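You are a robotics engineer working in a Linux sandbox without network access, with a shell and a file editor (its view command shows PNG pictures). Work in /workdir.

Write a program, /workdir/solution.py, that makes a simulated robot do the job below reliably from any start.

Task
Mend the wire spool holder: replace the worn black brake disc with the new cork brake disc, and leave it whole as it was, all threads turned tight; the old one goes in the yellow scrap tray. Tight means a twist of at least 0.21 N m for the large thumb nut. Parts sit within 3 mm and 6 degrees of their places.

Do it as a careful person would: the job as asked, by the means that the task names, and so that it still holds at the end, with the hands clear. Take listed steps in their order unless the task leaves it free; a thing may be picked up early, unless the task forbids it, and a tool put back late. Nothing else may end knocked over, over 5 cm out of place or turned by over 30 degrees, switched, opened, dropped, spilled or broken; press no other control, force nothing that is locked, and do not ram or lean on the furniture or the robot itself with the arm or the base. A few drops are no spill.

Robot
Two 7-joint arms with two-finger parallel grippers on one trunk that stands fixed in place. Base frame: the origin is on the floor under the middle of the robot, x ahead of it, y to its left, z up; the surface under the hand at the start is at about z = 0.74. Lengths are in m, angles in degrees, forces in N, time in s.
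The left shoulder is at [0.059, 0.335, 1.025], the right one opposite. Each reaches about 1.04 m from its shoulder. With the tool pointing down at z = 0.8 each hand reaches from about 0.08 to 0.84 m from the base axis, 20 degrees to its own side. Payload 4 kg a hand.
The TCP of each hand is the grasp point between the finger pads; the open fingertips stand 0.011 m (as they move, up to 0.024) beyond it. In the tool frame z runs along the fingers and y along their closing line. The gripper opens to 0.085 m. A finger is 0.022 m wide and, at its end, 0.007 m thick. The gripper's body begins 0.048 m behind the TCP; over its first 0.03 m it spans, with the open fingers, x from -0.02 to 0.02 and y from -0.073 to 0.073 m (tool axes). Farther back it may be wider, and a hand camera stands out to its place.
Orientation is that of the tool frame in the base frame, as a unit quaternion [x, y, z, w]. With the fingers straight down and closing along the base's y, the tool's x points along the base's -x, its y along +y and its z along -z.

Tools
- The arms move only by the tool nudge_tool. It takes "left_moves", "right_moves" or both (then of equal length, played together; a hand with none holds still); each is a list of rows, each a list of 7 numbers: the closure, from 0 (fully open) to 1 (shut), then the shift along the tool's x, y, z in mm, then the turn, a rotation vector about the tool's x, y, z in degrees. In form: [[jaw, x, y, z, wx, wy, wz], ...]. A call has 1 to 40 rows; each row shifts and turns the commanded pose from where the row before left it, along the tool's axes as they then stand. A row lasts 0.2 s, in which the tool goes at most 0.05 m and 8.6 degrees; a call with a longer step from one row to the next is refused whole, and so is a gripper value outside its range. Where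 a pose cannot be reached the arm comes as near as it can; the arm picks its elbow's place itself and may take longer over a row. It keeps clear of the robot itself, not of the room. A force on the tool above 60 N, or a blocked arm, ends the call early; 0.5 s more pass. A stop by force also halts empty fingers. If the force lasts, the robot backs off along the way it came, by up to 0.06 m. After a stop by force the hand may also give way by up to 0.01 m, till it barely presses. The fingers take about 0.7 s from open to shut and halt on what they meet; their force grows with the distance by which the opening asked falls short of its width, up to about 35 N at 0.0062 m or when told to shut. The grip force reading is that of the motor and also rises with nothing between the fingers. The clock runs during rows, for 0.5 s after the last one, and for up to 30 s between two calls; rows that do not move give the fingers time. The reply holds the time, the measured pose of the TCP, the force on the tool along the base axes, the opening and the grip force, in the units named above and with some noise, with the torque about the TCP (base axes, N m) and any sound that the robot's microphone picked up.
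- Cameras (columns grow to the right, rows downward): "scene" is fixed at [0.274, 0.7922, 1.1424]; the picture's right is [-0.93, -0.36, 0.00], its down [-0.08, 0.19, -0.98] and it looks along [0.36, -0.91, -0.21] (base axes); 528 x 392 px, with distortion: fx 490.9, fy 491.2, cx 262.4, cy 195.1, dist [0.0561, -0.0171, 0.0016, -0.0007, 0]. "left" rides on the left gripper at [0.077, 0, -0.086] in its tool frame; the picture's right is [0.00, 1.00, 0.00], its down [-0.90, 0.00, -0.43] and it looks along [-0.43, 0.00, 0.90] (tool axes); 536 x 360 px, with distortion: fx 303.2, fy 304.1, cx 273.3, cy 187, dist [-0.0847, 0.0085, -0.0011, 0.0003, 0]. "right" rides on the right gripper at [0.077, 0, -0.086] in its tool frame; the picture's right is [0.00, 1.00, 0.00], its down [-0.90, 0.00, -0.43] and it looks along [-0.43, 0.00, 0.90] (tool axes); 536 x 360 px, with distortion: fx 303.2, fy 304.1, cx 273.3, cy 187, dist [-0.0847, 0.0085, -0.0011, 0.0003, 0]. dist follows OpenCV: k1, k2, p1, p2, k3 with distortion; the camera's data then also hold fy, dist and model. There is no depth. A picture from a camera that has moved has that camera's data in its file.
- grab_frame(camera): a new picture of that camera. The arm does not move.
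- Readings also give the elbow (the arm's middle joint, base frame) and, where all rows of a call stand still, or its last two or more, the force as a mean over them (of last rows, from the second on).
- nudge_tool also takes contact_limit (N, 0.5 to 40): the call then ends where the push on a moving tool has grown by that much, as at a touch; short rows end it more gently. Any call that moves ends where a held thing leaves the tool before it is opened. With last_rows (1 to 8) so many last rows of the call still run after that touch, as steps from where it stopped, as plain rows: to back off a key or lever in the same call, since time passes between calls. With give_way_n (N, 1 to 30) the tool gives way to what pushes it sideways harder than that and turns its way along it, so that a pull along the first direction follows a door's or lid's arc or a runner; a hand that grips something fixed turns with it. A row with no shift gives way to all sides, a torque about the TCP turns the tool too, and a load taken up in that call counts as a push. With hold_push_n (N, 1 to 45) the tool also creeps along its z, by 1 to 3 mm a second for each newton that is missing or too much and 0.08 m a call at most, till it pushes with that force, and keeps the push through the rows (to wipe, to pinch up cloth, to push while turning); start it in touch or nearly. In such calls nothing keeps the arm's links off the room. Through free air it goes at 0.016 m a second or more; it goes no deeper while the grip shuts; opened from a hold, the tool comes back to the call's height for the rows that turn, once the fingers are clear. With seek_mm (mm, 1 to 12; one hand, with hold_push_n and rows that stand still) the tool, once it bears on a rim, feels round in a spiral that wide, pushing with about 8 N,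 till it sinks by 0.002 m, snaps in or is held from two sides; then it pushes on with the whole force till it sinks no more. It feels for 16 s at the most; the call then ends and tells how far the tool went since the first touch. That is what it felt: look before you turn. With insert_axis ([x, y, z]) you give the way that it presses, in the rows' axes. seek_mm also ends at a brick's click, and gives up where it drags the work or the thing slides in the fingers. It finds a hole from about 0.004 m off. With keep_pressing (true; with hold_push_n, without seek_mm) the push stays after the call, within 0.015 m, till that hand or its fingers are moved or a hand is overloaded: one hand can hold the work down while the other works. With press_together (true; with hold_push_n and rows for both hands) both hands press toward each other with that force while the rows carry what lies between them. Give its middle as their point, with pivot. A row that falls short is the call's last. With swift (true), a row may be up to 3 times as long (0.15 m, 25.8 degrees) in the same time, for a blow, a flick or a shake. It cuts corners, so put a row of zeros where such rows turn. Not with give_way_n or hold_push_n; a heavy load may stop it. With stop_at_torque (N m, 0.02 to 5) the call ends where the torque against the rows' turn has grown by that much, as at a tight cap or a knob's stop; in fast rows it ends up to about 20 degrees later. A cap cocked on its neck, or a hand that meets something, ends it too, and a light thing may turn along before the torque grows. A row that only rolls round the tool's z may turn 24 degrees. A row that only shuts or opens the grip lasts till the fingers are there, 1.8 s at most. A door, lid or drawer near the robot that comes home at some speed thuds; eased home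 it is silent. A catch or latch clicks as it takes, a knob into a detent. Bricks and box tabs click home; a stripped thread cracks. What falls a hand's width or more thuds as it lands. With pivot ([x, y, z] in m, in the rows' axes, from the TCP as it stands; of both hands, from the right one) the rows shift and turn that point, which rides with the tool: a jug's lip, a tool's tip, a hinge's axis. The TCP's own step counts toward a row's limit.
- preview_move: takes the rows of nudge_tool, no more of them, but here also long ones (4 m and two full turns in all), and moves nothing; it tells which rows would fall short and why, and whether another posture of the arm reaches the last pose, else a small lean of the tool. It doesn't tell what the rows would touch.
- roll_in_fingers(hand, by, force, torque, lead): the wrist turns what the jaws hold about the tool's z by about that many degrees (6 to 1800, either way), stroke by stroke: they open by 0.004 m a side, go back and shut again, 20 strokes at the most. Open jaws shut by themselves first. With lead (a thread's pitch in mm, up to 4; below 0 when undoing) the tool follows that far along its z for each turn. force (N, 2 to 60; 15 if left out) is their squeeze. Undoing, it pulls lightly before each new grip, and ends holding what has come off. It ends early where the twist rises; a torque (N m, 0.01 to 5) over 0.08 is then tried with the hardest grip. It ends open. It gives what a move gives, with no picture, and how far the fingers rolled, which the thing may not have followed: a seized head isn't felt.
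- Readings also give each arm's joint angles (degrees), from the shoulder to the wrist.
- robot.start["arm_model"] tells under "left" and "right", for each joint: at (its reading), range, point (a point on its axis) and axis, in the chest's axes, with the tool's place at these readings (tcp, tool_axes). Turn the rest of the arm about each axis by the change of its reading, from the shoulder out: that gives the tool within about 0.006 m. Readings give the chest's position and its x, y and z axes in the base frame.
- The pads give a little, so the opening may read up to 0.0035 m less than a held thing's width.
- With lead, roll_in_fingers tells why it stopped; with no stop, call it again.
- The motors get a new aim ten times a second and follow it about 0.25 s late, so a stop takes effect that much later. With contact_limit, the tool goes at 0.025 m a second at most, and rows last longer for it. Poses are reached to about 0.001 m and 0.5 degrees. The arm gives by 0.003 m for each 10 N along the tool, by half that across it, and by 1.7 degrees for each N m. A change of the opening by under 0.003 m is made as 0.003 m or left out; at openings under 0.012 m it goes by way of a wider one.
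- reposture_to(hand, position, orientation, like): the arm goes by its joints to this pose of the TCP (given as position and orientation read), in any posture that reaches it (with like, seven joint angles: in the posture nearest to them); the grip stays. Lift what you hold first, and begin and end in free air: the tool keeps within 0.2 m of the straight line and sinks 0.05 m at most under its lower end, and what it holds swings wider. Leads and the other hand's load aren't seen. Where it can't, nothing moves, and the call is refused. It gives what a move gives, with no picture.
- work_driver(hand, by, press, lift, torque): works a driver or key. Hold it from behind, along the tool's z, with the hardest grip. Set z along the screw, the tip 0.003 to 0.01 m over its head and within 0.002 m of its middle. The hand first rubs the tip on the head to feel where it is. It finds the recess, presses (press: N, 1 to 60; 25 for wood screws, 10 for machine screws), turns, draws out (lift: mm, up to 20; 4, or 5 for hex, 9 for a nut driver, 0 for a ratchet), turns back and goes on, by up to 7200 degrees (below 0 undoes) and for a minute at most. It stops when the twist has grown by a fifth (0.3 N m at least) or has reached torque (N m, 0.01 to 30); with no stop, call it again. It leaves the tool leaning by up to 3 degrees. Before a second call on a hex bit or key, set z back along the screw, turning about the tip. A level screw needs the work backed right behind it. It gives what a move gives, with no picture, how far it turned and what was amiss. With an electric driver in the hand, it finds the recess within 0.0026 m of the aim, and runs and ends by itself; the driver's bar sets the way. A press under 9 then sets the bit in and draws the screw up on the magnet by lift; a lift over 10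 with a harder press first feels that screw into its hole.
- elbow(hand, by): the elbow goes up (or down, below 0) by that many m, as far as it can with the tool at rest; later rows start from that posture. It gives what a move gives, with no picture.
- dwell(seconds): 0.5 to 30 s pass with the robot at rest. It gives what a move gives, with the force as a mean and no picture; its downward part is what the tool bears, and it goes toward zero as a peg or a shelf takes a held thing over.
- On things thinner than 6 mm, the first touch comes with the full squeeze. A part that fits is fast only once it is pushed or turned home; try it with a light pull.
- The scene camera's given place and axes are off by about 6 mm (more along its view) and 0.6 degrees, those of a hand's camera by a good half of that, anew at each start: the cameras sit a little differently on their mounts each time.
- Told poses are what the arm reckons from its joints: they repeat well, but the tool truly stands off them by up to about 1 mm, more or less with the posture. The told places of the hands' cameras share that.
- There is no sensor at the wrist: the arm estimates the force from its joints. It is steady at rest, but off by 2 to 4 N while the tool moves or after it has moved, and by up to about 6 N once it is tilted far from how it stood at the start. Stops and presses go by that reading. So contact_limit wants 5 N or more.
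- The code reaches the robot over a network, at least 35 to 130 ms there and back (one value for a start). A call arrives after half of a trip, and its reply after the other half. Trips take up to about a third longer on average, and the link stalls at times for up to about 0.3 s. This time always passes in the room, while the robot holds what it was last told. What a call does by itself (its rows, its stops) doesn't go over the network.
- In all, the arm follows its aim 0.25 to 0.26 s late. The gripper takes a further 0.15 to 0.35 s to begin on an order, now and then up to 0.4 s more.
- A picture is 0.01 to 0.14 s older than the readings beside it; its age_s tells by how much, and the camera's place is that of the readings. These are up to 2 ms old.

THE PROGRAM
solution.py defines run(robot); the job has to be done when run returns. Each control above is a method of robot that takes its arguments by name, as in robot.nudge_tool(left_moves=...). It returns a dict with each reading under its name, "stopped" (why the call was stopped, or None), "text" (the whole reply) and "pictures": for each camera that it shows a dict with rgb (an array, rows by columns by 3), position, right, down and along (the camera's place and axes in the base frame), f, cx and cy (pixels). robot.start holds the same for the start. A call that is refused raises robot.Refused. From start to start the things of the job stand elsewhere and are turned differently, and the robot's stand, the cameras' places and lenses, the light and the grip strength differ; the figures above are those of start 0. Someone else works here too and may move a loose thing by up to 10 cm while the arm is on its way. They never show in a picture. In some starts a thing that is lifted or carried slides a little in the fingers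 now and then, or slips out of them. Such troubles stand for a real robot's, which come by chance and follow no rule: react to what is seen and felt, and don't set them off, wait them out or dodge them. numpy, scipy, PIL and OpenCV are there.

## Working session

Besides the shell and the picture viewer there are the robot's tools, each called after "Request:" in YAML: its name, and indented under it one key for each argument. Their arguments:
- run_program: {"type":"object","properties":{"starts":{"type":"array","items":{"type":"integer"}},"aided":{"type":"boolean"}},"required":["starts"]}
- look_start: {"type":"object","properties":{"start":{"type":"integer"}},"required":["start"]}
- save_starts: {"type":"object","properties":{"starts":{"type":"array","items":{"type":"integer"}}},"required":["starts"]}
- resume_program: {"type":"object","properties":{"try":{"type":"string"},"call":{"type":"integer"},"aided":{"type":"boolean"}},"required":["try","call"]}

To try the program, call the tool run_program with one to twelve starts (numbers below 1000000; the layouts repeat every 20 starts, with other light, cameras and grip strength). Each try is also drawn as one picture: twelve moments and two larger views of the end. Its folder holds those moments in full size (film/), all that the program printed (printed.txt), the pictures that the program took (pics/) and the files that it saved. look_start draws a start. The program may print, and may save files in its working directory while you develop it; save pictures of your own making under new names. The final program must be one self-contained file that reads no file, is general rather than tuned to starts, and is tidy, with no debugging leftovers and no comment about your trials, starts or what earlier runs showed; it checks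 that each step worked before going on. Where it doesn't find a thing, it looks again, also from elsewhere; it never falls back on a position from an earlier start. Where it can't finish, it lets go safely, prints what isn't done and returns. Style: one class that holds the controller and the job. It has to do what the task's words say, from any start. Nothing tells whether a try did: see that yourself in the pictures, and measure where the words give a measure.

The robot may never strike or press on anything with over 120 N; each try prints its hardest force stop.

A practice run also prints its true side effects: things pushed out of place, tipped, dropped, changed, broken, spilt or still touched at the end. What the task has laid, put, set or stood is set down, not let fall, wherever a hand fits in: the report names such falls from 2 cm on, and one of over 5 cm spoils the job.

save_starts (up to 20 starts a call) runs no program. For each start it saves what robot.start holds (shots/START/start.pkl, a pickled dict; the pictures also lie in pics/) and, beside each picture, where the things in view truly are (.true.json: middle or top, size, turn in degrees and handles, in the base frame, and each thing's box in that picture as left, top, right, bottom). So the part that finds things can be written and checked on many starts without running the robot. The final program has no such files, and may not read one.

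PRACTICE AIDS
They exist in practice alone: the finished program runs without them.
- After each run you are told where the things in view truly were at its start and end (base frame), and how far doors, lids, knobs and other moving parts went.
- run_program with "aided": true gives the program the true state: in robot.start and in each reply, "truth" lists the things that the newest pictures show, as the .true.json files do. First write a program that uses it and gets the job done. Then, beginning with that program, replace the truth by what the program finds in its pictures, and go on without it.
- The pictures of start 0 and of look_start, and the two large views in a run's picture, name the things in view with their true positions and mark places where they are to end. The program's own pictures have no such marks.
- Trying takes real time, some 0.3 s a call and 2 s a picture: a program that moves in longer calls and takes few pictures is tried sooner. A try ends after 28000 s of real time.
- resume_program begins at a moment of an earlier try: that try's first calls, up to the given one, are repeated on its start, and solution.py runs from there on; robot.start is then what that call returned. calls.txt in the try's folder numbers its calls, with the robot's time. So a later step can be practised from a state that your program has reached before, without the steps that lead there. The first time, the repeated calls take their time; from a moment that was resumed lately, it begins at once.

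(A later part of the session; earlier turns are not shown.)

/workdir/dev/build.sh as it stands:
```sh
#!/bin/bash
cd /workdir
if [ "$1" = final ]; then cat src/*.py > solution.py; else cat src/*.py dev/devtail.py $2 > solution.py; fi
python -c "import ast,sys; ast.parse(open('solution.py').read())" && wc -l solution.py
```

```bash
cd /workdir; cat src/20_see.py
```

```text
    # ---------------------------------------------------------------- measuring in pictures

    def look(self):
        """A new picture from the hand at rest, made ready for measuring."""
        self.call("dwell", seconds=0.5)
        picture = self.call("grab_frame", camera="left")["pictures"]["left"]
        rgb = cv2.GaussianBlur(np.asarray(picture["rgb"], np.float32), (0, 0), 0.8)
        logs = np.log(rgb + 6.0)
        light = cv2.GaussianBlur(rgb.mean(2), (0, 0), 5.0)[..., None] + 40.0
        view = SimpleNamespace(
            lens=picture, eye=np.array(picture["position"], float),
            axes=np.column_stack([picture["right"], picture["down"], picture["along"]]),
            tint=logs[..., [0, 2]] - logs[..., [1]],
            glare=(rgb[..., 1] > 245).astype(np.float32),
            slopes=[np.gradient(rgb, axis=axis) / light for axis in (1, 0)],
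            clear=np.zeros(rgb.shape[:2], np.uint8))
        view.clear[4:-4, 4:-4] = 1
        position, axes = self.pose()
        for side in (1, -1):
            finger = self.finger_points(self.opening + 0.001) * [1, side, 1]
            for piece in (finger, np.vstack([finger[finger[:, 2] < -0.012], KNUCKLE * [1, side, 1]])):
                hull = cv2.convexHull(self.project(view, position + piece @ axes.T).astype(np.int32))
                cv2.fillConvexPoly(view.clear, hull, 0)
        view.clear = cv2.erode(view.clear, np.ones((5, 5), np.uint8))
        return view

    def project(self, view, points, mount=None):
        """The pixels of points; those beside or behind the camera come out beyond the picture's border."""
        mount = self.mount if mount is None else mount
        seen = ((points - view.eye) @ view.axes - mount[:3]) @ Rotation.from_rotvec(mount[3:]).as_matrix()
        depth = np.maximum(seen[..., 2], np.hypot(seen[..., 0], seen[..., 1]) / 3 + 1e-6)
        x, y = seen[..., 0] / depth, seen[..., 1] / depth
        lens, square = view.lens, np.minimum(x * x + y * y, 1.7)
        k1, k2, p1, p2, k3 = lens.get("dist", [0.0] * 5)
        bend = 1 + square * (k1 + square * (k2 + square * k3))
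        return np.stack([
            lens["cx"] + lens["f"] * (x * bend + 2 * p1 * x * y + p2 * (square + 2 * x * x)),
            lens["cy"] + lens.get("fy", lens["f"]) * (y * bend + 2 * p2 * x * y + p1 * (square + 2 * y * y))], -1)

    @staticmethod
    def sample(image, pixels):
        """An image's values at pixels, zero outside it."""
        values = cv2.remap(image, pixels.reshape(-1, pixels.shape[-2], 2).astype(np.float32), None, cv2.INTER_LINEAR)
        return values.reshape(pixels.shape[:-1] + image.shape[2:])

    def contrast(self, view, pixels, normals):
        """How strong an edge runs through each pixel across the given normal."""
        across, down = (self.sample(slope, pixels) for slope in view.slopes)
        return np.linalg.norm(across * normals[..., :1] + down * normals[..., 1:], axis=-1)

    def balance(self, view):
        """Takes the board's colour from a picture: a common one that has the bench's common beside it."""
        bins = np.arange(-1.01, 1.02, 0.02)
        counts = cv2.GaussianBlur(np.histogram2d(*view.tint[view.clear > 0].T, bins=[bins, bins])[0], (0, 0), 1.5)
        bench = np.roll(counts, -np.round(np.array(TINTS["bench"][0][:2]) / 0.02).astype(int), (0, 1))
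        near = bins[list(np.unravel_index((counts * (bench + 0.02 * counts)).argmax(), counts.shape))] + 0.01
        self.white = np.median(view.tint[np.linalg.norm(view.tint - near, axis=2) < 0.06], axis=0)

    def likeness(self, view, colour):
        """For each pixel, from 0 to 1, how near it is to one of TINTS."""
        off = [((view.tint - self.white - tint) ** 2).sum(2) / spread ** 2 for *tint, spread in TINTS[colour]]
        return (np.exp(-0.5 * np.min(off, axis=0)) * view.clear).astype(np.float32)

    def mapped(self, view, colour, z):
        """The cells of GRID that show a colour, true for what lies at the height z."""
        return self.sample(self.likeness(view, colour), self.project(view, GRID + z * UP)) > 0.4

    def patches(self, cells):
        """The patches that cells of GRID form, largest first, each as the rectangle round it."""
        cells = cv2.morphologyEx(cells.astype(np.uint8), cv2.MORPH_CLOSE, np.ones((3, 3), np.uint8))
        cells = cv2.morphologyEx(cells, cv2.MORPH_OPEN, np.ones((3, 3), np.uint8))
        found = []
        for outline in cv2.findContours(cells, cv2.RETR_EXTERNAL, cv2.CHAIN_APPROX_NONE)[0]:
            corners = GRID[0, 0] + CELL * cv2.boxPoints(cv2.minAreaRect(outline)) @ SIDEWAYS
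            short, long = sorted(np.diff(corners[:3], axis=0), key=np.linalg.norm)
            found.append(SimpleNamespace(
                at=corners.mean(0), yaw=self.heading_of(long) % 180.0 - 180.0,
                half=(np.linalg.norm([long, short], axis=1) + CELL) / 2, area=cv2.contourArea(outline)))
        return sorted(found, key=lambda patch: -patch.area)

    def visible(self, view, points, solids):
        rays = view.eye - points
        lengths = np.linalg.norm(rays, axis=1)[:, None]
        shares = np.hstack([np.arange(0.001, 0.04, 0.0015) / lengths, np.linspace(0.04 / lengths, 0.97, 70)[..., 0].T])
        steps = points[:, None] + shares[..., None] * rays[:, None]
        seen = self.sample(view.clear, self.project(view, points)) > 0
        for name, pose in solids.items():
            radii, heights = np.transpose(PARTS[name].outline)
            along = (steps - pose.at) @ pose.axis
            out = np.sqrt(np.maximum(((steps - pose.at) ** 2).sum(2) - along ** 2, 0))
            wall = np.interp(along + heights[-1] / 2, heights, radii, left=0, right=0)
            seen &= ~((out < wall - 0.0001) & (out > PARTS[name].hole + 0.0001)).any(1)
        return seen

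    def fit(self, views, model, spread, search=()):
        """Finds the values at which a model's edges lie on those in the pictures.

        model(values, eye) gives the edges' points and directions, the solids that may hide them and the
        camera's mount. spread: how far from zero each value is expected; search: how far the first few are
        tried beforehand. Returns the values and the share of the visible edges that the pictures bear out.
        """
        spread = np.array(spread, float)
        values = np.zeros(len(spread))
        for reach in (3.0, 3.0, 2.0, 1.5):
            rates, gaps = [], []
            for view in views:
                points, ways, solids, mount = model(values, view.eye)
                seen = self.visible(view, points, solids)
                if seen.sum() < 12:
                    continue
                pixels = self.project(view, points[seen], mount)
                along = self.project(view, (points + 0.0005 * ways)[seen], mount) - pixels
                normals = along[:, ::-1] * [1, -1] / (np.linalg.norm(along, axis=1)[:, None] + 1e-9)
                moved = [model(values + step, view.eye) for step in np.diag(spread / 50)]
                rate = np.stack([(self.project(view, each[0][seen], each[3]) - pixels) * 50 for each in moved], -1)
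                shifts = self.best_shifts(view, pixels, normals, rate[..., :len(search)] * search / spread[:len(search)])
                rates.append(np.einsum("pik,pi->pk", rate, normals))
                gaps.append(self.edge_gaps(view, pixels + shifts, normals, reach) + (shifts * normals).sum(1))
            if not gaps:
                return values, 0.0
            rates, gaps, search = np.vstack(rates), np.concatenate(gaps), ()
            rates, found = rates[np.isfinite(gaps)], gaps[np.isfinite(gaps)]
            weights = np.ones(len(found))
            for _ in range(7):
                step = np.linalg.solve(rates.T * weights @ rates + np.eye(len(spread)),
                                       rates.T * weights @ found - values / spread)
                weights = 1 / (1 + ((found - rates @ step) / (0.3 * reach)) ** 2)
            values = values + step * spread
        return values, (np.abs(found - rates @ step) < 0.9).sum() / len(gaps)

    def best_shifts(self, view, pixels, normals, spans):
        """Tries the mixtures of some ways to shift the pixels, each from -1 to 1, for the one that meets most edges."""
        ways = spans.shape[2]
        if not ways:
            return np.zeros_like(pixels)
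        counts = np.ceil(np.linalg.norm(spans, axis=1).mean(0) / 1.5).clip(1, 40 if ways < 3 else 10).astype(int)
        tries = np.stack(np.meshgrid(*[np.linspace(-1, 1, 2 * count + 1) for count in counts]), -1).reshape(-1, ways)
        shifts = np.einsum("pik,tk->tpi", spans, tries)
        strength = self.contrast(view, pixels + shifts, normals)
        return shifts[(strength / (strength + 2 * EDGE)).mean(1).argmax()]

    def edge_gaps(self, view, pixels, normals, reach):
        """How far along each normal the picture's edge lies, in pixels; infinite where there is none."""
        offsets = np.arange(-reach - 0.5, reach + 0.51, 0.5)
        strength = self.contrast(view, pixels[:, None] + offsets[:, None] * normals[:, None], normals[:, None])
        before, here, after = strength[:, :-2], strength[:, 1:-1], strength[:, 2:]
        peaks = (here >= before) & (here > after) & (here > EDGE)
        best = (peaks * np.sqrt(here) * np.exp(-(offsets[1:-1] / reach) ** 2)).argmax(1)
        before, here, after = (each[np.arange(len(best)), best] for each in (before, here, after))
        fine = 0.25 * (after - before) / np.maximum(2 * here - before - after, 1e-6)
        return np.where(peaks.any(1), offsets[1:-1][best] + fine, np.inf)

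    def fit_part(self, view, name, pose, shifts, search=(), turns=()):
        """Fits a part that may have shifted along some vectors and turned about others, by about their lengths."""
        others, count = self.solids((name,)), len(shifts)

        def posed(values):
            turn = Rotation.from_rotvec(values[count:] @ np.reshape(turns, (-1, 3)))
            return SimpleNamespace(at=pose.at + values[:count] @ shifts, axis=turn.apply(pose.axis))

        def model(values, eye):
            now = posed(values)
            return *self.round_edges(name, now, eye), {**others, name: now}, self.mount

        values, support = self.fit([view], model, np.ones(count + len(turns)), search)
        found = posed(values)
        found.support = support
        return found

    def fit_holder(self, views, place, yaw, search=(), with_mount=False):
        """Fits the holder with all that is on its spindle, and if asked the camera's mount as well."""
        others = self.solids(("spindle", "post", *self.stack))

        def posed(values):
            return SimpleNamespace(at=place + values[:2] @ SIDEWAYS, yaw=yaw + values[2],
                                   mount=self.mount + values[3:] if with_mount else self.mount)

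        def model(values, eye):
            now = posed(values)
            return *self.holder_edges(now, eye), {**others, **self.on_foot(now)}, now.mount

        values, support = self.fit(views, model, [0.005, 0.005, 3.0] + ([0.003] * 3 + [0.007] * 3) * with_mount, search)
        found = posed(values)
        found.support = support
        return found

    def fit_tray(self, view, tray):
        """Fits the tray near a place; returns None unless the picture bears it out."""
        solids = self.solids()

        def posed(values):
            return SimpleNamespace(at=tray.at + values[:2] @ SIDEWAYS, yaw=tray.yaw + values[2])

        def model(values, eye):
            return *self.box_edges(posed(values), TRAY_HALF, TRAY_RIM_Z - 0.001, eye), solids, self.mount

        values, support = self.fit([view], model, [0.005, 0.005, 3.0], (0.012, 0.012, 5.0))
        return posed(values) if support > 0.72 else None

    def shows(self, view, name, pose):
        """Whether a fitted part is borne out by its edges and, if it stands, by the colour of its top, unless that glares."""
        if pose.support < BORNE_OUT or self.lean(pose) > 45:
            return pose.support >= BORNE_OUT
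        radius = (2 * PARTS[name].outline[-1][0] + PARTS[name].hole) / 3
        points = pose.at + self.height(name) / 2 * pose.axis + radius * self.circle(pose.axis, 36)
        points = points[self.visible(view, points, self.solids((name,)))]
        likely = np.maximum(self.likeness(view, name), view.glare * (pose.support > 0.7))
        return len(points) > 5 and self.sample(likely, self.project(view, points)).mean() > 0.2

    # ---------------------------------------------------------------- finding things

    def find_holder(self, view):
        for patch in self.patches(self.mapped(view, "foot", FOOT_Z)):
            if np.abs(patch.half - FOOT_HALF).max() < 0.025:
                holder = max((self.fit_holder([view], patch.at, patch.yaw + turn, (0.015, 0.015, 4.0))
                              for turn in (0, 90, 180, 270)), key=lambda each: each.support)
                if holder.support > BORNE_OUT:
                    return holder
        return None

    def find_tray(self, view):
        for patch in self.patches(self.mapped(view, "tray", (BOARD_Z + TRAY_RIM_Z) / 2)):
            if (patch.half > TRAY_HALF - 0.005).all() and (patch.half < TRAY_HALF + 0.02).all():
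                return patch
        return None

    def map_board(self, views):
        """Finds the board, and for each cell of GRID how far the bare board reaches round it."""
        cells = np.any([self.mapped(view, "board", BOARD_Z) for view in views], axis=0).astype(np.uint8)
        cells = cv2.morphologyEx(cells, cv2.MORPH_CLOSE, np.ones((5, 5), np.uint8))
        patches = self.patches(cv2.morphologyEx(cells, cv2.MORPH_OPEN, np.ones((9, 9), np.uint8)))
        if not patches:
            raise RuntimeError("the board is not in sight")
        self.board = patches[0]
        self.board.bare = CELL * cv2.distanceTransform(cells, cv2.DIST_L2, 5)

    def places_for(self, view, name):
        """Where a picture has patches that may be a part, the nearest to its last place first."""
        z, places = BOARD_Z + self.height(name), []
        size = max(self.radius(name), self.height(name) / 2)
        for patch in self.patches(self.mapped(view, name, z)):
            if 0.5 * size < patch.half[0] < 2.2 * size and self.behind_board(patch.at) < 0.05:
                ray = patch.at + z * UP - view.eye
                for floor in (FOOT_Z, TRAY_FLOOR_Z, BOARD_Z, BENCH_Z):
                    place = view.eye + ray * (floor + self.height(name) - view.eye[2]) / ray[2]
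                    if self.floor_at(place) == floor:
                        places.append(place * FLAT)
        last = self.loose.get(name, self.holder).at
        return sorted(places, key=lambda place: np.linalg.norm((place - last) * FLAT))[:6]

    def fit_any_way_up(self, view, name, place):
        """The best of all the ways in which a part can lie at about a place, upright being the likeliest."""
        floor, reach = self.floor_at(place), 1.5 + max(self.radius(name), self.height(name) / 2) / 0.005
        fits = [self.fit_part(view, name, self.resting(name, place, floor, axis), 0.005 * SIDEWAYS, (reach, reach))
                for axis in [UP] + [-UP] * (name in ONE_WAY_UP)]
        if max(fit.support for fit in fits) < 0.75:
            for lean, headings in ((20, range(0, 360, 45)), (90, range(0, 360 if name in ONE_WAY_UP else 180, 20))):
                for heading in headings:
                    axes = self.axes(heading, lean)
                    fits.append(self.fit_part(view, name, self.resting(name, place, floor, -axes[:, 2]),
                                              np.diag([0.005, 0.005, 0.001]), (reach, reach),
                                              [0.15 * axes[:, 0], (0.1 if lean < 90 else 0.01) * axes[:, 1]]))
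        return max(fits, key=lambda fit: fit.support + 0.12 * (abs(fit.axis[2]) == 1.0))

    def find_part(self, view, name):
        """The pose of a loose part in a picture, or None."""
        last = self.loose.get(name)
        if last and name not in self.fallen:
            turns = [0.1 * UP] * int(self.lean(last) > 5)
            pose = self.fit_part(view, name, last, 0.005 * SIDEWAYS, (2.0, 2.0), turns)
            if self.shows(view, name, pose):
                return pose
        for place in self.places_for(view, name):
            if name in self.fallen:
                pose = self.fit_any_way_up(view, name, place)
            else:
                upright = self.resting(name, place, self.floor_at(place))
                pose = self.fit_part(view, name, upright, 0.005 * SIDEWAYS, (3.0, 3.0))
            if self.shows(view, name, pose) and self.apart(pose, self.holder) > 0.02:
                return pose
        return None

    def find_on_spindle(self, view, name, underside):
        """The pose of a part that is on the spindle at about a height, or None."""
        pose = self.resting(name, self.holder.at, underside)
        found = self.fit_part(view, name, pose, np.diag([0.001, 0.001, 0.003]), (1.0, 1.0, 2.0))
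        fits = self.apart(found, pose) < 0.004 and abs(found.at[2] - pose.at[2]) < 0.005
        return found if fits and self.shows(view, name, found) else None

    def lookouts(self):
        """Goes from lookout to lookout and yields a picture from each."""
        if not self.held:
            self.set_jaw(FULL_OPENING)
        self.go_home()
        for x, y, heading, tilt in LOOKOUTS:
            if not self.move([x, y, LOOKOUT_Z], heading, tilt):
                self.go_home()
                self.move([x, y, LOOKOUT_Z], heading, tilt)
            yield self.look()

    def search(self, what, find):
        """Looks from the lookouts until find gives something for a picture."""
        for view in self.lookouts():
            found = find(view)
            if found:
                return found
        raise RuntimeError(f"the {what} is not in sight")

    def miss(self, name, near, why):
        """Notes that a part is not where it should be, and ends the step."""
        if name in self.stack:
            self.stack.remove(name)
        self.loose[name] = self.resting(name, near, self.floor_at(near))
        self.fallen.add(name)
        raise RuntimeError(why)
```

```bash
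cd /workdir; cat src/40_hand.py
```

```text
    # ---------------------------------------------------------------- taking and laying down

    def hold(self, name, pose):
        position, axes = self.pose()
        self.held = SimpleNamespace(name=name, at=axes.T @ (pose.at - position), axis=axes.T @ pose.axis)
        self.loose.pop(name, None)
        if name in self.stack:
            self.stack.remove(name)

    def close_on(self, name, pose):
        self.open_to(0.0)
        if not -0.005 < self.opening - PARTS[name].width < 0.003:
            self.open_to(PARTS[name].width + PLAY)
            raise RuntimeError(f"the fingers did not close on the {name}")
        self.hold(name, pose)

    def let_go(self):
        name, self.held = self.held.name, None
        self.open_to(PARTS[name].width + PLAY)

    def check_hold(self, view):
        """Measures where the part sits in the fingers; returns by how much that differs, or None if it is not seen."""
        name, before = self.held.name, self.in_hand()
        closing = self.pose()[1][:, 1]
        shifts = np.array([0.004 * np.cross(closing, UP), 0.004 * UP, 0.001 * closing])
        pose = self.fit_part(view, name, before, shifts, (2.0, 3.0))
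        if not self.shows(view, name, pose):
            return None
        # The depth in a single picture is rough, so a small change of height counts for none.
        if abs(pose.at[2] - before.at[2]) < 0.002:
            pose.at[2] = before.at[2]
        self.hold(name, pose)
        return pose.at - before.at

    def tool_for(self, pose, heading, tilt):
        return pose.at - self.axes(heading, tilt) @ self.held.at

    def take(self, name, heading, tilt):
        """Takes a loose part if it is still where it was; else notes where it is now. Returns whether it is held."""
        def still_there(slack):
            pose = self.find_part(self.look(), name)
            if pose is None:
                self.miss(name, self.loose[name].at, f"the {name} is no longer where it was")
            before, self.loose[name] = self.loose[name], pose
            return self.apart(pose, before) < slack and abs(pose.axis @ before.axis) > 0.98

        clear = 2 * self.depth(name, self.loose[name].axis) + 0.03
        self.set_jaw(PARTS[name].width + PLAY)
        self.travel(self.grasp_at(name, self.loose[name], heading, tilt) + clear * UP, heading, tilt)
        if not (still_there(0.008) and still_there(0.001)):
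            return False
        position = self.grasp_at(name, self.loose[name], heading, tilt)
        self.move(position + clear * UP)
        self.creep_to(position[2])
        self.settle()
        if not still_there(0.003):
            self.move(position + clear * UP)
            return False
        self.close_on(name, self.loose[name])
        return True

    def pick(self, name):
        """Takes a loose part, upright and at the tilt that the spindle calls for."""
        for _ in range(8):
            pose = self.loose[name]
            grasp = self.best_grasp(name, pose, self.tilt_for(name))
            if self.lean(pose) > 8 or np.isinf(grasp.cost):
                self.rearrange(name)
            elif self.take(name, grasp.heading, grasp.tilt):
                return
        raise RuntimeError(f"the {name} could not be taken")

    def rearrange(self, name):
        """Takes a part that has tipped or lies in a tight place as best it can, and stands it on a free spot."""
        pose, choices = self.loose[name], []
        for axis in [pose.axis] + [-pose.axis] * (name not in ONE_WAY_UP):
            lean = np.degrees(np.arccos(np.clip(axis[2], -1.0, 1.0)))
            headings = np.arange(-180.0, 91.0, 15.0) if abs(axis[2]) > 0.99 else [None]
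            for way in (1, -1):
                for heading in headings:
                    heading = self.heading_of(way * axis) if heading is None else heading
                    for tilt in np.arange(TILTS[0], TILTS[1] + 1, 11.0):
                        after = float(np.clip(tilt + way * lean, *TILTS))
                        short = lean - abs(after - tilt)
                        # A flat part that is let go a little past its edge falls onto its face.
                        if short <= (25 if lean < 150 else 70):
                            cost = self.grasp_cost(name, pose, heading, tilt) + short / 25 + max(0.0, -min(tilt, after)) / 45
                            choices.append((cost, heading, tilt, after))
        cost, heading, tilt, after = min(choices)
        if np.isinf(cost):
            raise RuntimeError(f"the hand does not fit round the {name}")
        if self.take(name, heading, tilt):
            self.park(after)

    def park(self, tilt):
        pose, heading = self.free_spot(self.held.name, tilt)
        self.set_down(pose.at, BOARD_Z, heading, tilt)

    def set_down(self, place, floor, heading, tilt):
        """Lowers the part in the hand till it rests, lets go and sees that it is there."""
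        name = self.held.name
        pose = self.resting(name, place, floor, self.axes(heading, tilt) @ self.held.axis)
        self.travel(self.tool_for(pose, heading, tilt) + 0.05 * UP, heading, tilt)
        self.check_hold(self.look())
        for _ in range(2):
            self.feel(pose.at[2] - self.in_hand().at[2] - 0.012)
            if self.in_hand().at[2] - pose.at[2] < 0.004:
                break
            self.check_hold(self.look())
        if self.in_hand().at[2] - pose.at[2] > 0.012:
            raise RuntimeError(f"something is in the way where the {name} should go")
        self.loose[name] = self.resting(name, self.in_hand().at, floor)
        self.let_go()
        self.move(self.aim[0] + (self.height(name) + 0.035) * UP)
        if self.lean(pose) > 30:
            self.fallen.add(name)
        found = self.find_part(self.look(), name)
        if found is None:
            self.miss(name, place, f"the {name} is not where it was set down")
        self.loose[name] = found
        self.fallen.discard(name)

    # ---------------------------------------------------------------- at the spindle

    def look_at_holder(self, tilt, heading=None):
        """Brings the hand over the spindle, measures anew where that stands, and returns the picture."""
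        name = self.stack[-1] if self.stack else MENDED[0]
        for _ in range(4):
            facing = self.heading_for(name, self.seated(name), tilt) if heading is None else heading
            self.travel(self.grasp_at(name, self.seated(name), facing, tilt) * FLAT + OVER_Z * UP, facing, tilt)
            view = self.look()
            holder = self.fit_holder([view], self.holder.at, self.holder.yaw, (0.006, 0.006))
            if holder.support < BORNE_OUT:
                holder = self.find_holder(view) or self.search("holder", self.find_holder)
            before, self.holder = self.holder, holder
            if self.apart(holder, before) < 0.003:
                if tilt:
                    self.holder.at = self.spindle_tip(view)
                return view
        raise RuntimeError("the holder does not stand still")

    def spindle_tip(self, view):
        """The spindle's place by the rim of its end alone, which lies as near the camera as a part in the hand."""
        ring, solids = self.circle(UP, 48), self.solids(("spindle",))

        def model(values, _):
            points = self.holder.at + values[:2] @ SIDEWAYS + TIP_Z * UP + (PARTS["spindle"].outline[-1][0] + values[2]) * ring
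            return points, np.cross(UP, ring), solids, self.mount

        values, support = self.fit([view], model, [0.0007, 0.0007, 0.0002])
        return self.holder.at + values[:2] @ SIDEWAYS * (support > 0.7 and np.hypot(*values[:2]) < 0.0015)

    def lift_off(self):
        """Draws the part in the hand straight up till it is clear of the spindle."""
        for _ in range(3):
            short = TIP_Z + 0.012 - self.in_hand().at[2] + self.height(self.held.name) / 2
            if short < 0.004:
                return
            self.creep_to(self.aim[0][2] + short, 12.0)
            self.check_hold(self.look())
        raise RuntimeError(f"the {self.held.name} does not come off the spindle")

    def take_off(self):
        """Takes the top part off the spindle."""
        name = self.stack[-1]
        self.set_jaw(PARTS[name].width + PLAY)
        if not self.find_on_spindle(self.look_at_holder(SLANT), name, PARTS[name].seat):
            self.miss(name, self.holder.at, f"the {name} is not on the spindle")
        position = self.grasp_at(name, self.seated(name), self.heading, SLANT)
        self.move(position * FLAT + OVER_Z * UP)
        self.creep_to(position[2])
        self.settle()
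        self.close_on(name, self.seated(name))
        self.lift_off()

    def lower_onto_spindle(self, heading, rest):
        """Threads the part in the hand over the spindle, down to where its underside should come to rest."""
        name, tilt = self.held.name, self.tilt_for(self.held.name)

        def over(gap):
            return self.tool_for(self.resting(name, self.holder.at, TIP_Z + gap), heading, tilt)

        def gap():
            return self.in_hand().at[2] - self.height(name) / 2 - rest

        self.travel(over(0.02), heading, tilt)
        view = self.look()
        slid = self.check_hold(view)
        if slid is None or np.linalg.norm(slid * FLAT) > 0.004 or abs(slid[2]) > 0.4 * self.height(name):
            raise RuntimeError(f"the {name} has slid in the fingers")
        if not tilt:
            holder = self.fit_holder([view], self.holder.at, self.holder.yaw, (0.004, 0.004))
            if holder.support < BORNE_OUT:
                raise RuntimeError("the holder is no longer where it was")
            self.holder = holder
        self.move(over(0.005))
        self.settle(self.held.at)
        for _ in range(4):
            self.feel(-gap() - 0.008)
            if gap() > 0.003:
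                self.check_hold(self.look())
            if gap() < -0.006:
                break
            if gap() <= 0.003:
                return
            self.play([[self.jaw] + STILL] * 5, hold_push_n=5.0, seek_mm=3.0, insert_axis=(-self.pose()[1][2]).tolist())
            self.aim_here()
        raise RuntimeError(f"the {name} does not go onto the spindle")

    def put_on(self, name):
        self.pick(name)
        self.lower_onto_spindle(self.heading_for(name, self.seated(name), SLANT), PARTS[name].seat)
        self.let_go()
        self.stack.append(name)
        self.creep_to(OVER_Z, 12.0)
        if not self.find_on_spindle(self.look_at_holder(SLANT), name, PARTS[name].seat):
            self.miss(name, self.holder.at, f"the {name} does not sit on the spindle")

    # ---------------------------------------------------------------- the thumb nut

    def reach_round_nut(self, heading):
        """Sets the open fingers round the nut on the spindle; returns its pose."""
        self.set_jaw(PARTS["nut"].width + PLAY)
        view = self.look_at_holder(0.0, heading)
        fits = [self.find_on_spindle(view, "nut", PARTS["nut"].seat + turns * PITCH) for turns in (0, 3, THREAD_TURNS)]
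        if not any(fits):
            self.miss("nut", self.holder.at, "the nut is not on the spindle")
        nut = max(filter(None, fits), key=lambda fit: fit.support)
        position = self.grasp_at("nut", nut, heading, 0.0)
        self.move(position * FLAT + OVER_Z * UP)
        self.creep_to(position[2])
        self.settle()
        return nut

    def thread_holds(self):
        """Tries with a light pull whether the nut in the fingers is on its thread."""
        start = self.aim[0]
        held = self.feel(0.009, 6.0) < 0.004
        if held:
            self.move(start, step=0.005)
        return held

    def regrip(self, heading):
        self.open_to(PARTS["nut"].width + PLAY)
        self.roll(heading)

    def undo_nut(self):
        """Unscrews the nut and lifts it off."""
        nut = self.reach_round_nut(STROKE[0])
        turns = (nut.at[2] - self.seated("nut").at[2]) / PITCH
        above = self.pose()[0][2] - nut.at[2]
        for _ in range(11):
            self.open_to(0.0)
            turns += self.roll(STROKE[1], PITCH) / 360
            if turns > THREAD_TURNS - 1.0 and not self.thread_holds():
                self.hold("nut", SimpleNamespace(at=self.pose()[0] - above * UP, axis=UP))
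                self.lift_off()
                self.roll(HOME_HEADING)
                return
            self.regrip(STROKE[0])
        raise RuntimeError("the nut does not come off its thread")

    def start_nut(self):
        """Sets the nut on the spindle, starts it on its thread and runs it nearly down."""
        self.pick("nut")
        self.travel(self.tool_for(self.resting("nut", self.holder.at, TIP_Z + 0.02), HOME_HEADING, 0.0), HOME_HEADING, 0.0)
        self.roll(STROKE[1])
        self.lower_onto_spindle(STROKE[1], PARTS["nut"].seat + THREAD_TURNS * PITCH)
        self.held = None
        self.stack.append("nut")
        for _ in range(3):
            self.move(self.aim[0] - 0.0007 * UP)
            turns = self.roll(STROKE[0], PITCH) / 360
            if self.thread_holds():
                break
            self.feel(-0.015)
            self.regrip(STROKE[1])
            self.open_to(0.0)
        else:
            self.open_to(PARTS["nut"].width + PLAY)
            raise RuntimeError("the nut does not catch its thread")
        for _ in range(8):
            if turns + (STROKE[1] - STROKE[0]) / 360 > THREAD_TURNS - 0.4:
                break
            self.regrip(STROKE[1])
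            self.open_to(0.0)
            turns += self.roll(STROKE[0], PITCH) / 360
        self.open_to(PARTS["nut"].width + PLAY)
        self.creep_to(OVER_Z, 12.0)

    def bears(self, twist, most):
        """Turns the nut on by at most so many degrees; returns whether the twist was reached."""
        reply = self.call("roll_in_fingers", hand="left", by=most, lead=1000 * PITCH, force=15, torque=twist)
        return "rose to the torque" in (reply["stopped"] or "")

    def tighten_nut(self):
        """Turns the nut until it bears the twist, and sees that it is down on the stack."""
        self.reach_round_nut(0.0)
        borne = any(self.bears(twist, 720) for twist in TWISTS)
        for _ in range(2):
            self.bears(LAST_TWIST, 90)
        self.aim_here()
        self.open_to(PARTS["nut"].width + PLAY)
        self.creep_to(OVER_Z, 12.0)
        nut = self.find_on_spindle(self.look_at_holder(0.0, self.favoured), "nut", PARTS["nut"].seat)
        self.tight = bool(borne and nut and nut.at[2] - self.seated("nut").at[2] < 0.002)
        if not self.tight:
            raise RuntimeError("the nut is not tight")
```

```bash
cd /workdir; cat src/50_job.py; cat dev/devtail.py
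```

```text
    # ---------------------------------------------------------------- the job

    def survey(self):
        """Finds the holder, calibrates the camera on it, and finds the board, the tray and the cork disc."""
        self.play(self.rows_between(self.pose("right"), (np.array([0.32, -0.32, 1.2]), self.axes(150.0, 0.0)), 0.0), "right")
        views, self.holder, self.mount = [], None, np.zeros(6)
        for view in self.lookouts():
            views.append(view)
            if self.holder is None:
                self.balance(view)
                self.holder = self.find_holder(view)
            if self.holder and len(views) > 1:
                break
        else:
            raise RuntimeError("the holder is not in sight")
        self.map_board(views)
        heading = self.heading_for("spring", self.seated("spring"), SLANT)
        for back, heading, tilt in ((0.07, heading, SLANT), (0, HOME_HEADING, 0.0), (0, 20.0, 0.0), (0, STROKE[0], 0.0)):
            self.travel(self.holder.at - back * self.level(heading) + OVER_Z * UP, heading, tilt)
            views.append(self.look())
        holder = max((self.fit_holder(views[-4:], self.holder.at, self.holder.yaw + turn, (0.014, 0.014), True)
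                      for turn in (0, 180)), key=lambda each: each.support)
        self.mount = holder.mount
        holder = self.fit_holder(views[-5:], holder.at, holder.yaw, (0.002, 0.002), True)
        if holder.support < BORNE_OUT:
            raise RuntimeError("the holder does not look as it should")
        self.holder, self.mount = holder, holder.mount
        self.map_board(views)

        def find_cork(view):
            return self.find_part(view, "cork disc")

        self.tray = next(filter(None, map(self.find_tray, views)), None) or self.search("tray", self.find_tray)
        self.loose["cork disc"] = next(filter(None, map(find_cork, views)), None) or self.search("cork disc", find_cork)

    def in_tray(self, name):
        pose = self.loose.get(name)
        return bool(pose) and self.within(self.tray, TRAY_HALF - 0.6 * self.radius(name), pose.at)

    def scrap(self):
        """Lays the worn disc, which is in the hand, in the tray. It leans, and comes to rest on its front edge."""
        def plan(tilt):
            rise = self.radius("worn disc") * np.sin(np.radians(SLANT - tilt))
            return self.best_grasp("worn disc", self.resting("worn disc", self.tray.at, TRAY_FLOOR_Z + rise), tilt)

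        for _ in range(4):
            grasp = min(map(plan, TRAY_TILTS), key=lambda each: each.cost - each.tilt / 30)
            if np.isinf(grasp.cost):
                raise RuntimeError("the hand does not fit into the tray")
            over = self.resting("worn disc", self.tray.at, TRAY_FLOOR_Z + 0.07)
            self.travel(self.tool_for(over, grasp.heading, grasp.tilt), grasp.heading, grasp.tilt)
            before, self.tray = self.tray, self.fit_tray(self.look(), self.tray) or self.search("tray", self.find_tray)
            if self.apart(self.tray, before) < 0.008:
                self.set_down(self.tray.at, TRAY_FLOOR_Z, grasp.heading, grasp.tilt)
                return
        raise RuntimeError("the tray does not stand still")

    def strip_top(self):
        """Takes the top part off the spindle and lays it where it belongs for now."""
        name = self.stack[-1]
        if name == "nut":
            self.undo_nut()
        else:
            self.take_off()
        if name == "worn disc":
            self.scrap()
        else:
            self.park(self.tilt_for(name))

    def recover(self):
        """After a step that did not work: gets clear, looks where things are, and empties the hand."""
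        self.aim_here()
        if self.held and self.apart(self.in_hand(), self.holder) < 0.01:
            self.lift_off()
        elif not self.held and self.opening < 0.045:
            self.open_to(0.045)
        self.move(self.aim[0] * FLAT + max(self.aim[0][2], OVER_Z) * UP, step=0.005, contact_limit=20.0)
        self.go_home()
        view = self.look()
        self.holder = self.find_holder(view) or self.search("holder", self.find_holder)
        self.tray = self.find_tray(view) or self.tray
        for name in set(self.loose) - self.fallen:
            self.loose[name] = self.find_part(view, name) or self.loose[name]
        if self.held:
            self.park(float(np.clip(np.degrees(np.arctan2(self.held.axis[0], -self.held.axis[2])), *TILTS)))
        if not self.fallen:
            self.set_jaw(FULL_OPENING)
            self.look_at_holder(SLANT)

    def find_fallen(self, name):
        """Looks for a part on the spindle, round its last place, and from the lookouts."""
        def find(view):
            return self.find_part(view, name)

        self.set_jaw(FULL_OPENING)
        view = self.look_at_holder(SLANT)
        rests = [PARTS[name].seat] + [PARTS[name].seat + THREAD_TURNS * PITCH] * (name == "nut")
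        if any(self.find_on_spindle(view, name, rest) for rest in rests):
            self.stack.append(name)
            del self.loose[name]
        else:
            pose = self.find_on_spindle(view, name, SHOULDER_Z) or self.look_round(name) or self.search(name, find)
            self.loose[name] = pose
            if self.apart(pose, self.holder) > 0.02:
                self.loose[name] = self.look_round(name) or pose
        self.fallen.discard(name)

    def look_round(self, name):
        """Looks for a loose part from close above its last place."""
        place = self.loose[name].at * FLAT + OVER_Z * UP
        for heading, tilt in ((HOME_HEADING, 35.0), (-40.0, 35.0), (-150.0, 10.0), (20.0, 35.0)):
            axes = self.axes(heading, tilt)
            if self.strain(place, axes) < 0.9 and self.room(place + self.hand_points(FULL_OPENING) @ axes.T) > 0.01:
                self.travel(place, heading, tilt)
                pose = self.find_part(self.look(), name)
                if pose:
                    return pose
        return None

    def check_scrap(self):
        """Sees from above, with the hand clear, whether the worn disc still lies in the tray."""
        def find_both(view):
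            self.tray = self.find_tray(view) or self.tray
            return self.find_part(view, "worn disc")

        self.loose["worn disc"] = self.search("worn disc", find_both)
        return self.in_tray("worn disc")

    def next_step(self):
        """Does what is due; returns whether the job is done."""
        if self.tangled():
            self.go_home()
        if self.fallen:
            self.find_fallen(min(self.fallen))
        elif self.stack != MENDED[:len(self.stack)]:
            self.strip_top()
        elif not self.in_tray("worn disc"):
            self.pick("worn disc")
            self.scrap()
        elif self.stack == MENDED[:-1]:
            self.start_nut()
        elif self.stack != MENDED:
            self.put_on(MENDED[len(self.stack)])
        elif not self.tight:
            self.tighten_nut()
        else:
            return self.check_scrap()
        return False

    def give_up(self):
        """Sets down what is in the hand, draws back and says what is left to do."""
        try:
            self.aim_here()
            if self.held:
                self.feel(BENCH_Z - self.in_hand().at[2])
                self.let_go()
            elif self.opening < 0.045:
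                self.open_to(0.045)
            self.move(self.aim[0] * FLAT + max(self.aim[0][2], OVER_Z + 0.03) * UP, step=0.005, contact_limit=20.0)
        except RuntimeError as trouble:
            print(f"While letting go: {trouble}.")
        left = [f"the {name} is not back on the spindle" for name in MENDED[1:] if name not in self.stack]
        left += ["the cork disc is not fitted"] * ("cork disc" not in self.stack)
        left += ["the worn disc is not in the tray"] * (not self.in_tray("worn disc"))
        left += ["the nut has not been tightened"] * (not self.tight)
        print("Not done: " + "; ".join(left or ["the last check"]) + ".")

    def mend(self):
        surveyed, setbacks, shaken = False, [], False
        for _ in range(60):
            try:
                if not surveyed:
                    self.survey()
                    surveyed = True
                elif shaken:
                    self.recover()
                elif self.next_step():
                    print("The cork disc is fitted, the nut is tight and the worn disc lies in the tray.")
                    return
                shaken = False
            except RuntimeError as trouble:
                print(f"Setback: {trouble}.")
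                # What goes wrong more than once is tried from another side.
                self.favoured = HOME_HEADING + (0.0, 30.0, -25.0, 55.0)[setbacks.count(str(trouble)) % 4]
                setbacks.append(str(trouble))
                shaken = True
                if len(setbacks) > MOST_SETBACKS:
                    break
        self.give_up()


def run(robot):
    SpoolHolderRepair(robot).mend()


import pickle, copy, time, traceback, sys
np.set_printoptions(suppress=True, precision=4, linewidth=250)
NAMES = {'nut': 'large thumb nut', 'spring': 'brake spring', 'collar': 'red clamp collar', 'spool': 'small blue spool', 'plate': 'brass carrier plate', 'worn disc': 'worn black brake disc', 'cork disc': 'cork brake disc'}
STATE = ('mount', 'white', 'holder', 'board', 'tray', 'stack', 'loose', 'fallen', 'held', 'tight', 'favoured', 'heading', 'tilt', 'jaw', 'aim')


def short(x):
    if isinstance(x, SimpleNamespace):
        if hasattr(x, 'lens'): return 'view'
        return '<' + ' '.join(f'{k}={short(v)}' for k, v in vars(x).items() if k not in ('bare', 'mount')) + '>'
    if isinstance(x, np.ndarray): return str(x) if x.size < 10 else 'arr'
    if isinstance(x, (float, np.floating)): return f'{x:.4g}'
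    if isinstance(x, (tuple, list)): return '(' + ','.join(map(short, x)) + ')'
    return str(x) if not callable(x) else 'fn'


class Dev(SpoolHolderRepair):
    def __init__(self, robot):
        super().__init__(robot)
        self.f = open('log.txt', 'w'); self.level_ = 0; self.n = 0; self.truth = {}; self.ncall = 0; self.where = []

    def log(self, *a):
        print(f"{self.reading['clock']:7.1f} #{self.ncall:<4d}", ' ' * self.level_, *a, file=self.f, flush=True)

    def call(self, control, **kw):
        before = self.reading
        try:
            return super().call(control, **kw)
        finally:
            self.ncall += 1
            r = self.reading
            for t in r.get('truth') or []: self.truth[t['name']] = t
            if control not in ('grab_frame', 'dwell'):
                self.log('.', control, len(kw.get('left_moves', [])), *[f'{k}={v}' for k, v in kw.items() if k in ('contact_limit', 'seek_mm', 'torque')], r['left_position'], 'F', r['left_force'], 'w', r['left_gripper_width'], 'J', [round(a) for a in r['left_joint angles']], (r['stopped'] or '')[:140])

    def state(self):
        s = {k: copy.deepcopy(getattr(self, k)) for k in STATE if hasattr(self, k)}
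        if s.get('board') is not None: s['board'].bare = s['board'].bare.astype(np.float16)
        return s

    def look(self):
        v = super().look()
        self.n += 1
        tag = self.where[-1] if self.where else ''
        rep = {k: x for k, x in self.reading.items() if k not in ('pictures', 'arm_model')}
        s = self.state()
        pickle.dump(dict(pic=v.lens, rep=rep, stack=list(self.stack), held=s['held'], state=s, truth=copy.deepcopy(self.truth), ncall=self.ncall), open(f'p{self.n:03d}_{tag}.pkl', 'wb'))
        self.log('LOOK', self.n, 'h %.0f t %.0f' % (self.heading, self.tilt))
        return v

    def err(self, name, pose):
        t = self.truth.get(NAMES.get(name, name))
        if not t or pose is None: return ''
        return 'ERR ' + str(np.round((pose.at - np.array(t.get('centre', t.get('top')))) * 1000, 1)) + ' tilt ' + str(t.get('tilt'))


def wrap(name):
    inner = getattr(SpoolHolderRepair, name)

    def outer(self, *a, **k):
        vision = name in VISION
        if not vision:
            self.log('>', name, *map(short, a)); self.where.append(name)
        self.level_ += 1; t0 = time.process_time()
        try:
            r = inner(self, *a, **k)
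        except RuntimeError as e:
            self.level_ -= 1; self.log('!', name, e); raise
        finally:
            if not vision: self.where.pop()
        self.level_ -= 1
        extra = ''
        if name in ('find_part', 'find_on_spindle'): extra = self.err(a[1], r)
        if name == 'check_hold': extra = self.err(self.held.name, self.in_hand())
        if name == 'look_at_holder': extra = self.err('spool holder foot', self.holder)
        if name in ('find_tray', 'fit_tray'): extra = self.err('scrap tray', r)
        if name == 'survey': extra = short([self.mount, self.holder, self.tray, self.board]) + self.err('spool holder foot', self.holder)
        if vision or r is not None or extra:
            self.log('<', name, *([short(x) for x in a[1:2] if isinstance(x, str)]), short(r), extra, 'cpu %.1f' % (time.process_time() - t0))
        return r
    setattr(Dev, name, outer)


VISION = ['find_part', 'find_on_spindle', 'check_hold', 'find_holder', 'find_tray', 'fit_tray', 'fit_holder', 'fit_part_', 'spindle_tip', 'free_spot', 'heading_for', 'fit_any_way_up']
for _n in VISION + 'survey scrap recover find_fallen look_round check_scrap give_up take pick rearrange park set_down look_at_holder lift_off take_off lower_onto_spindle put_on reach_round_nut thread_holds undo_nut start_nut tighten_nut go_home travel search'.split():
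    if hasattr(SpoolHolderRepair, _n): wrap(_n)


def run(robot):
    job = Dev(robot)
    try:
        job.mend()
    except Exception:
        job.log(traceback.format_exc()); raise
    print('clock', job.reading['clock'], 'looks', job.n, 'calls', job.ncall)
```

```bash
cd /workdir; dev/build.sh final; python -m pyflakes solution.py 2>/dev/null; awk 'length>120' solution.py | wc -l
```

```text
1389 solution.py
13
```

Request:
run_program:
  starts: [102,103,104,105]

```text
start 102: the program ran to its end; ended at 759 s after 433 calls; force stops 0; side effects: none; picture: runs/023_start102/film.png
truly, at the start (base frame, m): spool holder foot middle [0.551, 0.077, 0.831], turned -116.0 degrees; cork brake disc middle [0.489, 0.253, 0.756], turned -27.0 degrees; brass carrier plate middle [0.551, 0.077, 0.8], turned -116.0 degrees; small blue spool middle [0.551, 0.077, 0.831], turned -116.0 degrees; red clamp collar middle [0.551, 0.077, 0.864], turned -116.0 degrees; brake spring middle [0.551, 0.077, 0.882], turned -116.0 degrees; large thumb nut middle [0.551, 0.077, 0.9], turned -116.0 degrees; worn black brake disc middle [0.551, 0.077, 0.792], turned -116.0 degrees; scrap tray top [0.595, -0.122, 0.756], turned -88.0 degrees
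truly, at the end (base frame, m): spool holder foot middle [0.552, 0.077, 0.831], turned -116.0 degrees; cork brake disc middle [0.551, 0.076, 0.792], turned -27.0 degrees; brass carrier plate middle [0.552, 0.076, 0.8], turned -115.0 degrees; small blue spool middle [0.551, 0.077, 0.831], turned -125.0 degrees; red clamp collar middle [0.551, 0.076, 0.864], turned -115.0 degrees; brake spring middle [0.551, 0.077, 0.882], turned -115.0 degrees; large thumb nut middle [0.552, 0.077, 0.9], turned -58.0 degrees; worn black brake disc middle [0.594, -0.123, 0.76], turned -122.0 degrees; scrap tray top [0.595, -0.122, 0.756], turned -88.0 degrees; spool holder board middle [0.588, 0.068, 0.746], turned -88.0 degrees
The cork disc is fitted, the nut is tight and the worn disc lies in the tray.

start 103: the program ran to its end; ended at 834 s after 485 calls; force stops 0; side effects: none; picture: runs/023_start103/film.png
truly, at the start (base frame, m): spool holder foot middle [0.548, 0.069, 0.831], turned -69.0 degrees; cork brake disc middle [0.433, 0.205, 0.756], turned -114.0 degrees; brass carrier plate middle [0.548, 0.069, 0.8], turned -69.0 degrees; small blue spool middle [0.548, 0.069, 0.831], turned -69.0 degrees; red clamp collar middle [0.548, 0.069, 0.864], turned -69.0 degrees; brake spring middle [0.548, 0.069, 0.882], turned -69.0 degrees; large thumb nut middle [0.548, 0.069, 0.9], turned -69.0 degrees; worn black brake disc middle [0.548, 0.069, 0.792], turned -69.0 degrees; scrap tray top [0.551, -0.128, 0.756], turned -89.0 degrees; yellow scrap tray middle [0.551, -0.128, 0.764], turned -89.0 degrees; spool holder board middle [0.547, 0.062, 0.746], turned -89.0 degrees
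truly, at the end (base frame, m): spool holder foot middle [0.548, 0.069, 0.831], turned -69.0 degrees; cork brake disc middle [0.548, 0.069, 0.792], turned -114.0 degrees; brass carrier plate middle [0.548, 0.068, 0.8], turned -75.0 degrees; small blue spool middle [0.548, 0.068, 0.831], turned -70.0 degrees; red clamp collar middle [0.547, 0.068, 0.864], turned -73.0 degrees; brake spring middle [0.547, 0.069, 0.882], turned -68.0 degrees; large thumb nut middle [0.548, 0.069, 0.9], turned -9.0 degrees; worn black brake disc middle [0.551, -0.126, 0.76], turned -73.0 degrees; scrap tray top [0.551, -0.128, 0.756], turned -89.0 degrees; spool holder board middle [0.547, 0.062, 0.746], turned -89.0 degrees
Setback: the plate has slid in the fingers.
Setback: something is in the hand's way.
The cork disc is fitted, the nut is tight and the worn disc lies in the tray.

start 104: the program ran to its end; ended at 782 s after 455 calls; force stops 0; side effects: none; picture: runs/023_start104/film.png
truly, at the start (base frame, m): spool holder foot middle [0.611, 0.056, 0.831], turned -56.0 degrees; cork brake disc middle [0.634, 0.251, 0.756], turned -108.0 degrees; brass carrier plate middle [0.611, 0.056, 0.8], turned -56.0 degrees; small blue spool middle [0.611, 0.056, 0.831], turned -56.0 degrees; red clamp collar middle [0.611, 0.056, 0.864], turned -56.0 degrees; brake spring middle [0.611, 0.056, 0.882], turned -56.0 degrees; large thumb nut middle [0.611, 0.056, 0.9], turned -56.0 degrees; worn black brake disc middle [0.611, 0.056, 0.792], turned -56.0 degrees; scrap tray top [0.588, -0.157, 0.756], turned -90.0 degrees; spool holder board middle [0.587, 0.033, 0.746], turned -90.0 degrees; yellow scrap tray middle [0.588, -0.157, 0.764], turned -90.0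 degrees
truly, at the end (base frame, m): spool holder foot middle [0.611, 0.056, 0.831], turned -56.0 degrees; cork brake disc middle [0.611, 0.055, 0.792], turned -107.0 degrees; brass carrier plate middle [0.612, 0.056, 0.8], turned -56.0 degrees; small blue spool middle [0.611, 0.056, 0.831], turned -56.0 degrees; red clamp collar middle [0.611, 0.056, 0.864], turned -56.0 degrees; brake spring middle [0.611, 0.056, 0.882], turned -58.0 degrees; large thumb nut middle [0.611, 0.056, 0.9], turned -7.0 degrees; worn black brake disc middle [0.587, -0.158, 0.76], turned -56.0 degrees; scrap tray top [0.588, -0.158, 0.756], turned -90.0 degrees; spool holder board middle [0.587, 0.033, 0.746], turned -90.0 degrees
Setback: the nut is no longer where it was.
The cork disc is fitted, the nut is tight and the worn disc lies in the tray.

start 105: the program ran to its end; ended at 734 s after 443 calls; force stops 0; side effects: none; picture: runs/023_start105/film.png
truly, at the start (base frame, m): spool holder foot middle [0.464, 0.103, 0.831], turned -78.0 degrees; cork brake disc middle [0.479, 0.3, 0.756], turned 73.0 degrees; brass carrier plate middle [0.464, 0.103, 0.8], turned -78.0 degrees; small blue spool middle [0.464, 0.103, 0.831], turned -78.0 degrees; red clamp collar middle [0.464, 0.103, 0.864], turned -78.0 degrees; brake spring middle [0.464, 0.103, 0.882], turned -78.0 degrees; large thumb nut middle [0.464, 0.103, 0.9], turned -78.0 degrees; worn black brake disc middle [0.464, 0.103, 0.792], turned -78.0 degrees; scrap tray top [0.446, -0.078, 0.756], turned -95.0 degrees; yellow scrap tray middle [0.446, -0.078, 0.764], turned -95.0 degrees; spool holder board middle [0.461, 0.112, 0.746], turned -95.0 degrees
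truly, at the end (base frame, m): spool holder foot middle [0.464, 0.103, 0.831], turned -78.0 degrees; cork brake disc middle [0.464, 0.103, 0.792], turned 73.0 degrees; brass carrier plate middle [0.464, 0.104, 0.8], turned -77.0 degrees; small blue spool middle [0.464, 0.103, 0.831], turned -77.0 degrees; red clamp collar middle [0.464, 0.104, 0.864], turned -77.0 degrees; brake spring middle [0.465, 0.104, 0.882], turned -77.0 degrees; large thumb nut middle [0.464, 0.103, 0.9], turned -19.0 degrees; worn black brake disc middle [0.444, -0.074, 0.76], turned -86.0 degrees; scrap tray top [0.446, -0.079, 0.756], turned -95.0 degrees; spool holder board middle [0.461, 0.112, 0.746], turned -95.0 degrees; yellow scrap tray middle [0.446, -0.079, 0.764], turned -95.0 degrees; spool holder leaflet middle [0.825, 0.168, 0.873], turned -98.0 degrees
The cork disc is fitted, the nut is tight and the worn disc lies in the tray.
```

View /workdir/runs/023_start103/film.png

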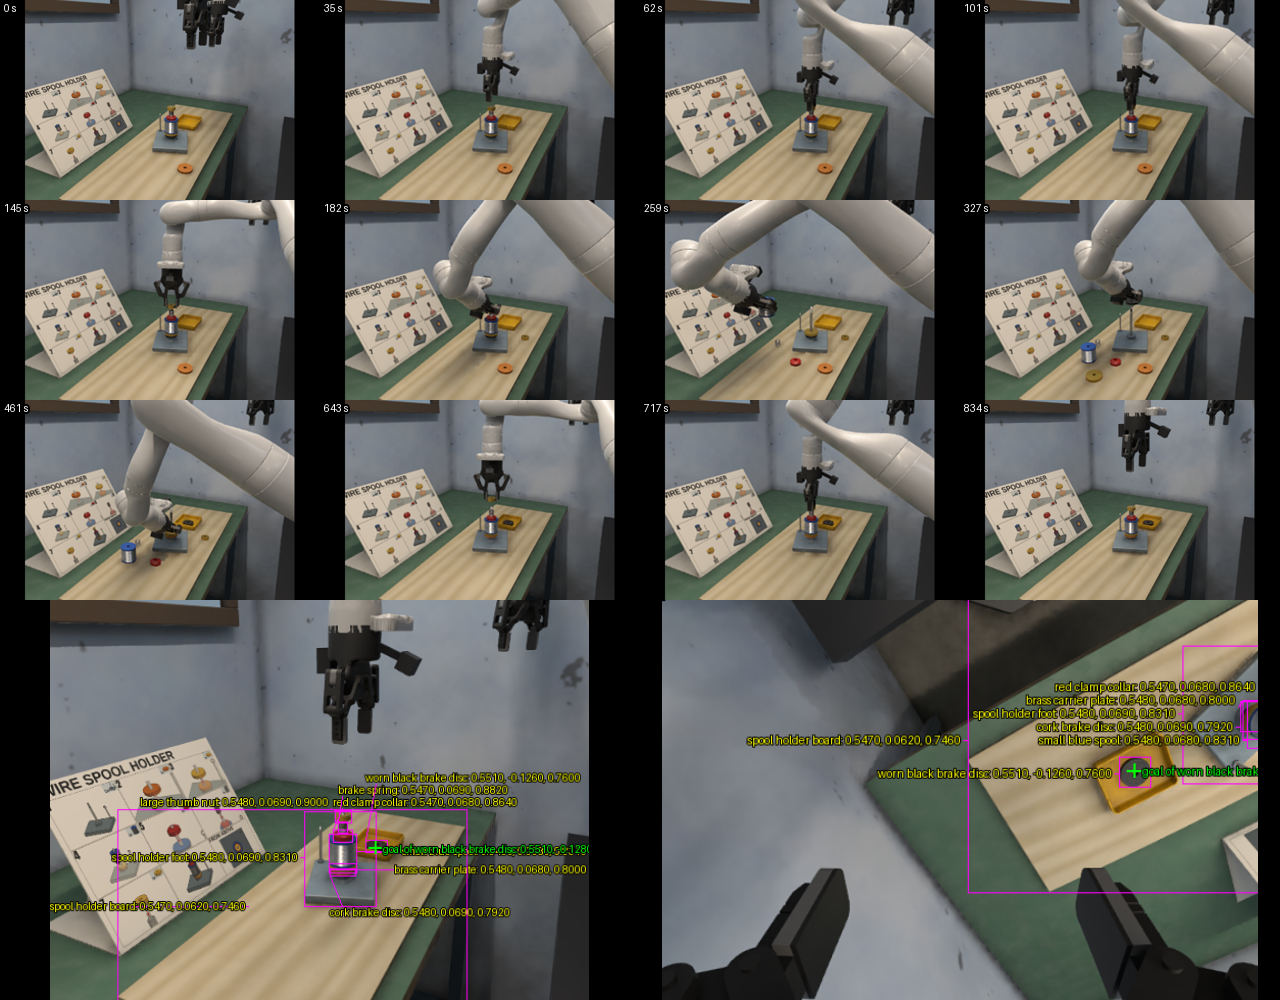

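```bash
cd /workdir; ls runs/023_start103 runs/023_start103/pics | head -30; head -5 runs/023_start103/calls.txt | cut -c1-300; grep -n -i "stop\|left the tool\|refus" runs/023_start103/calls.txt | cut -c1-220 | head -60
```

```text
runs/023_start103:
calls.txt
film
film.png
pics
printed.txt
solution.py

runs/023_start103/pics:
000_left.json
000_left.png
000_right.json
000_right.png
000_scene.json
000_scene.png
007_left.json
007_left.png
011_left.json
011_left.png
017_left.json
017_left.png
021_left.json
021_left.png
026_left.json
026_left.png
030_left.json
030_left.png
034_left.json
034_left.png
086_left.json
1 1.9 s nudge_tool
2 3.9 s reposture_to
3 4.7 s nudge_tool
4 5.4 s nudge_tool
5 6.5 s dwell
```

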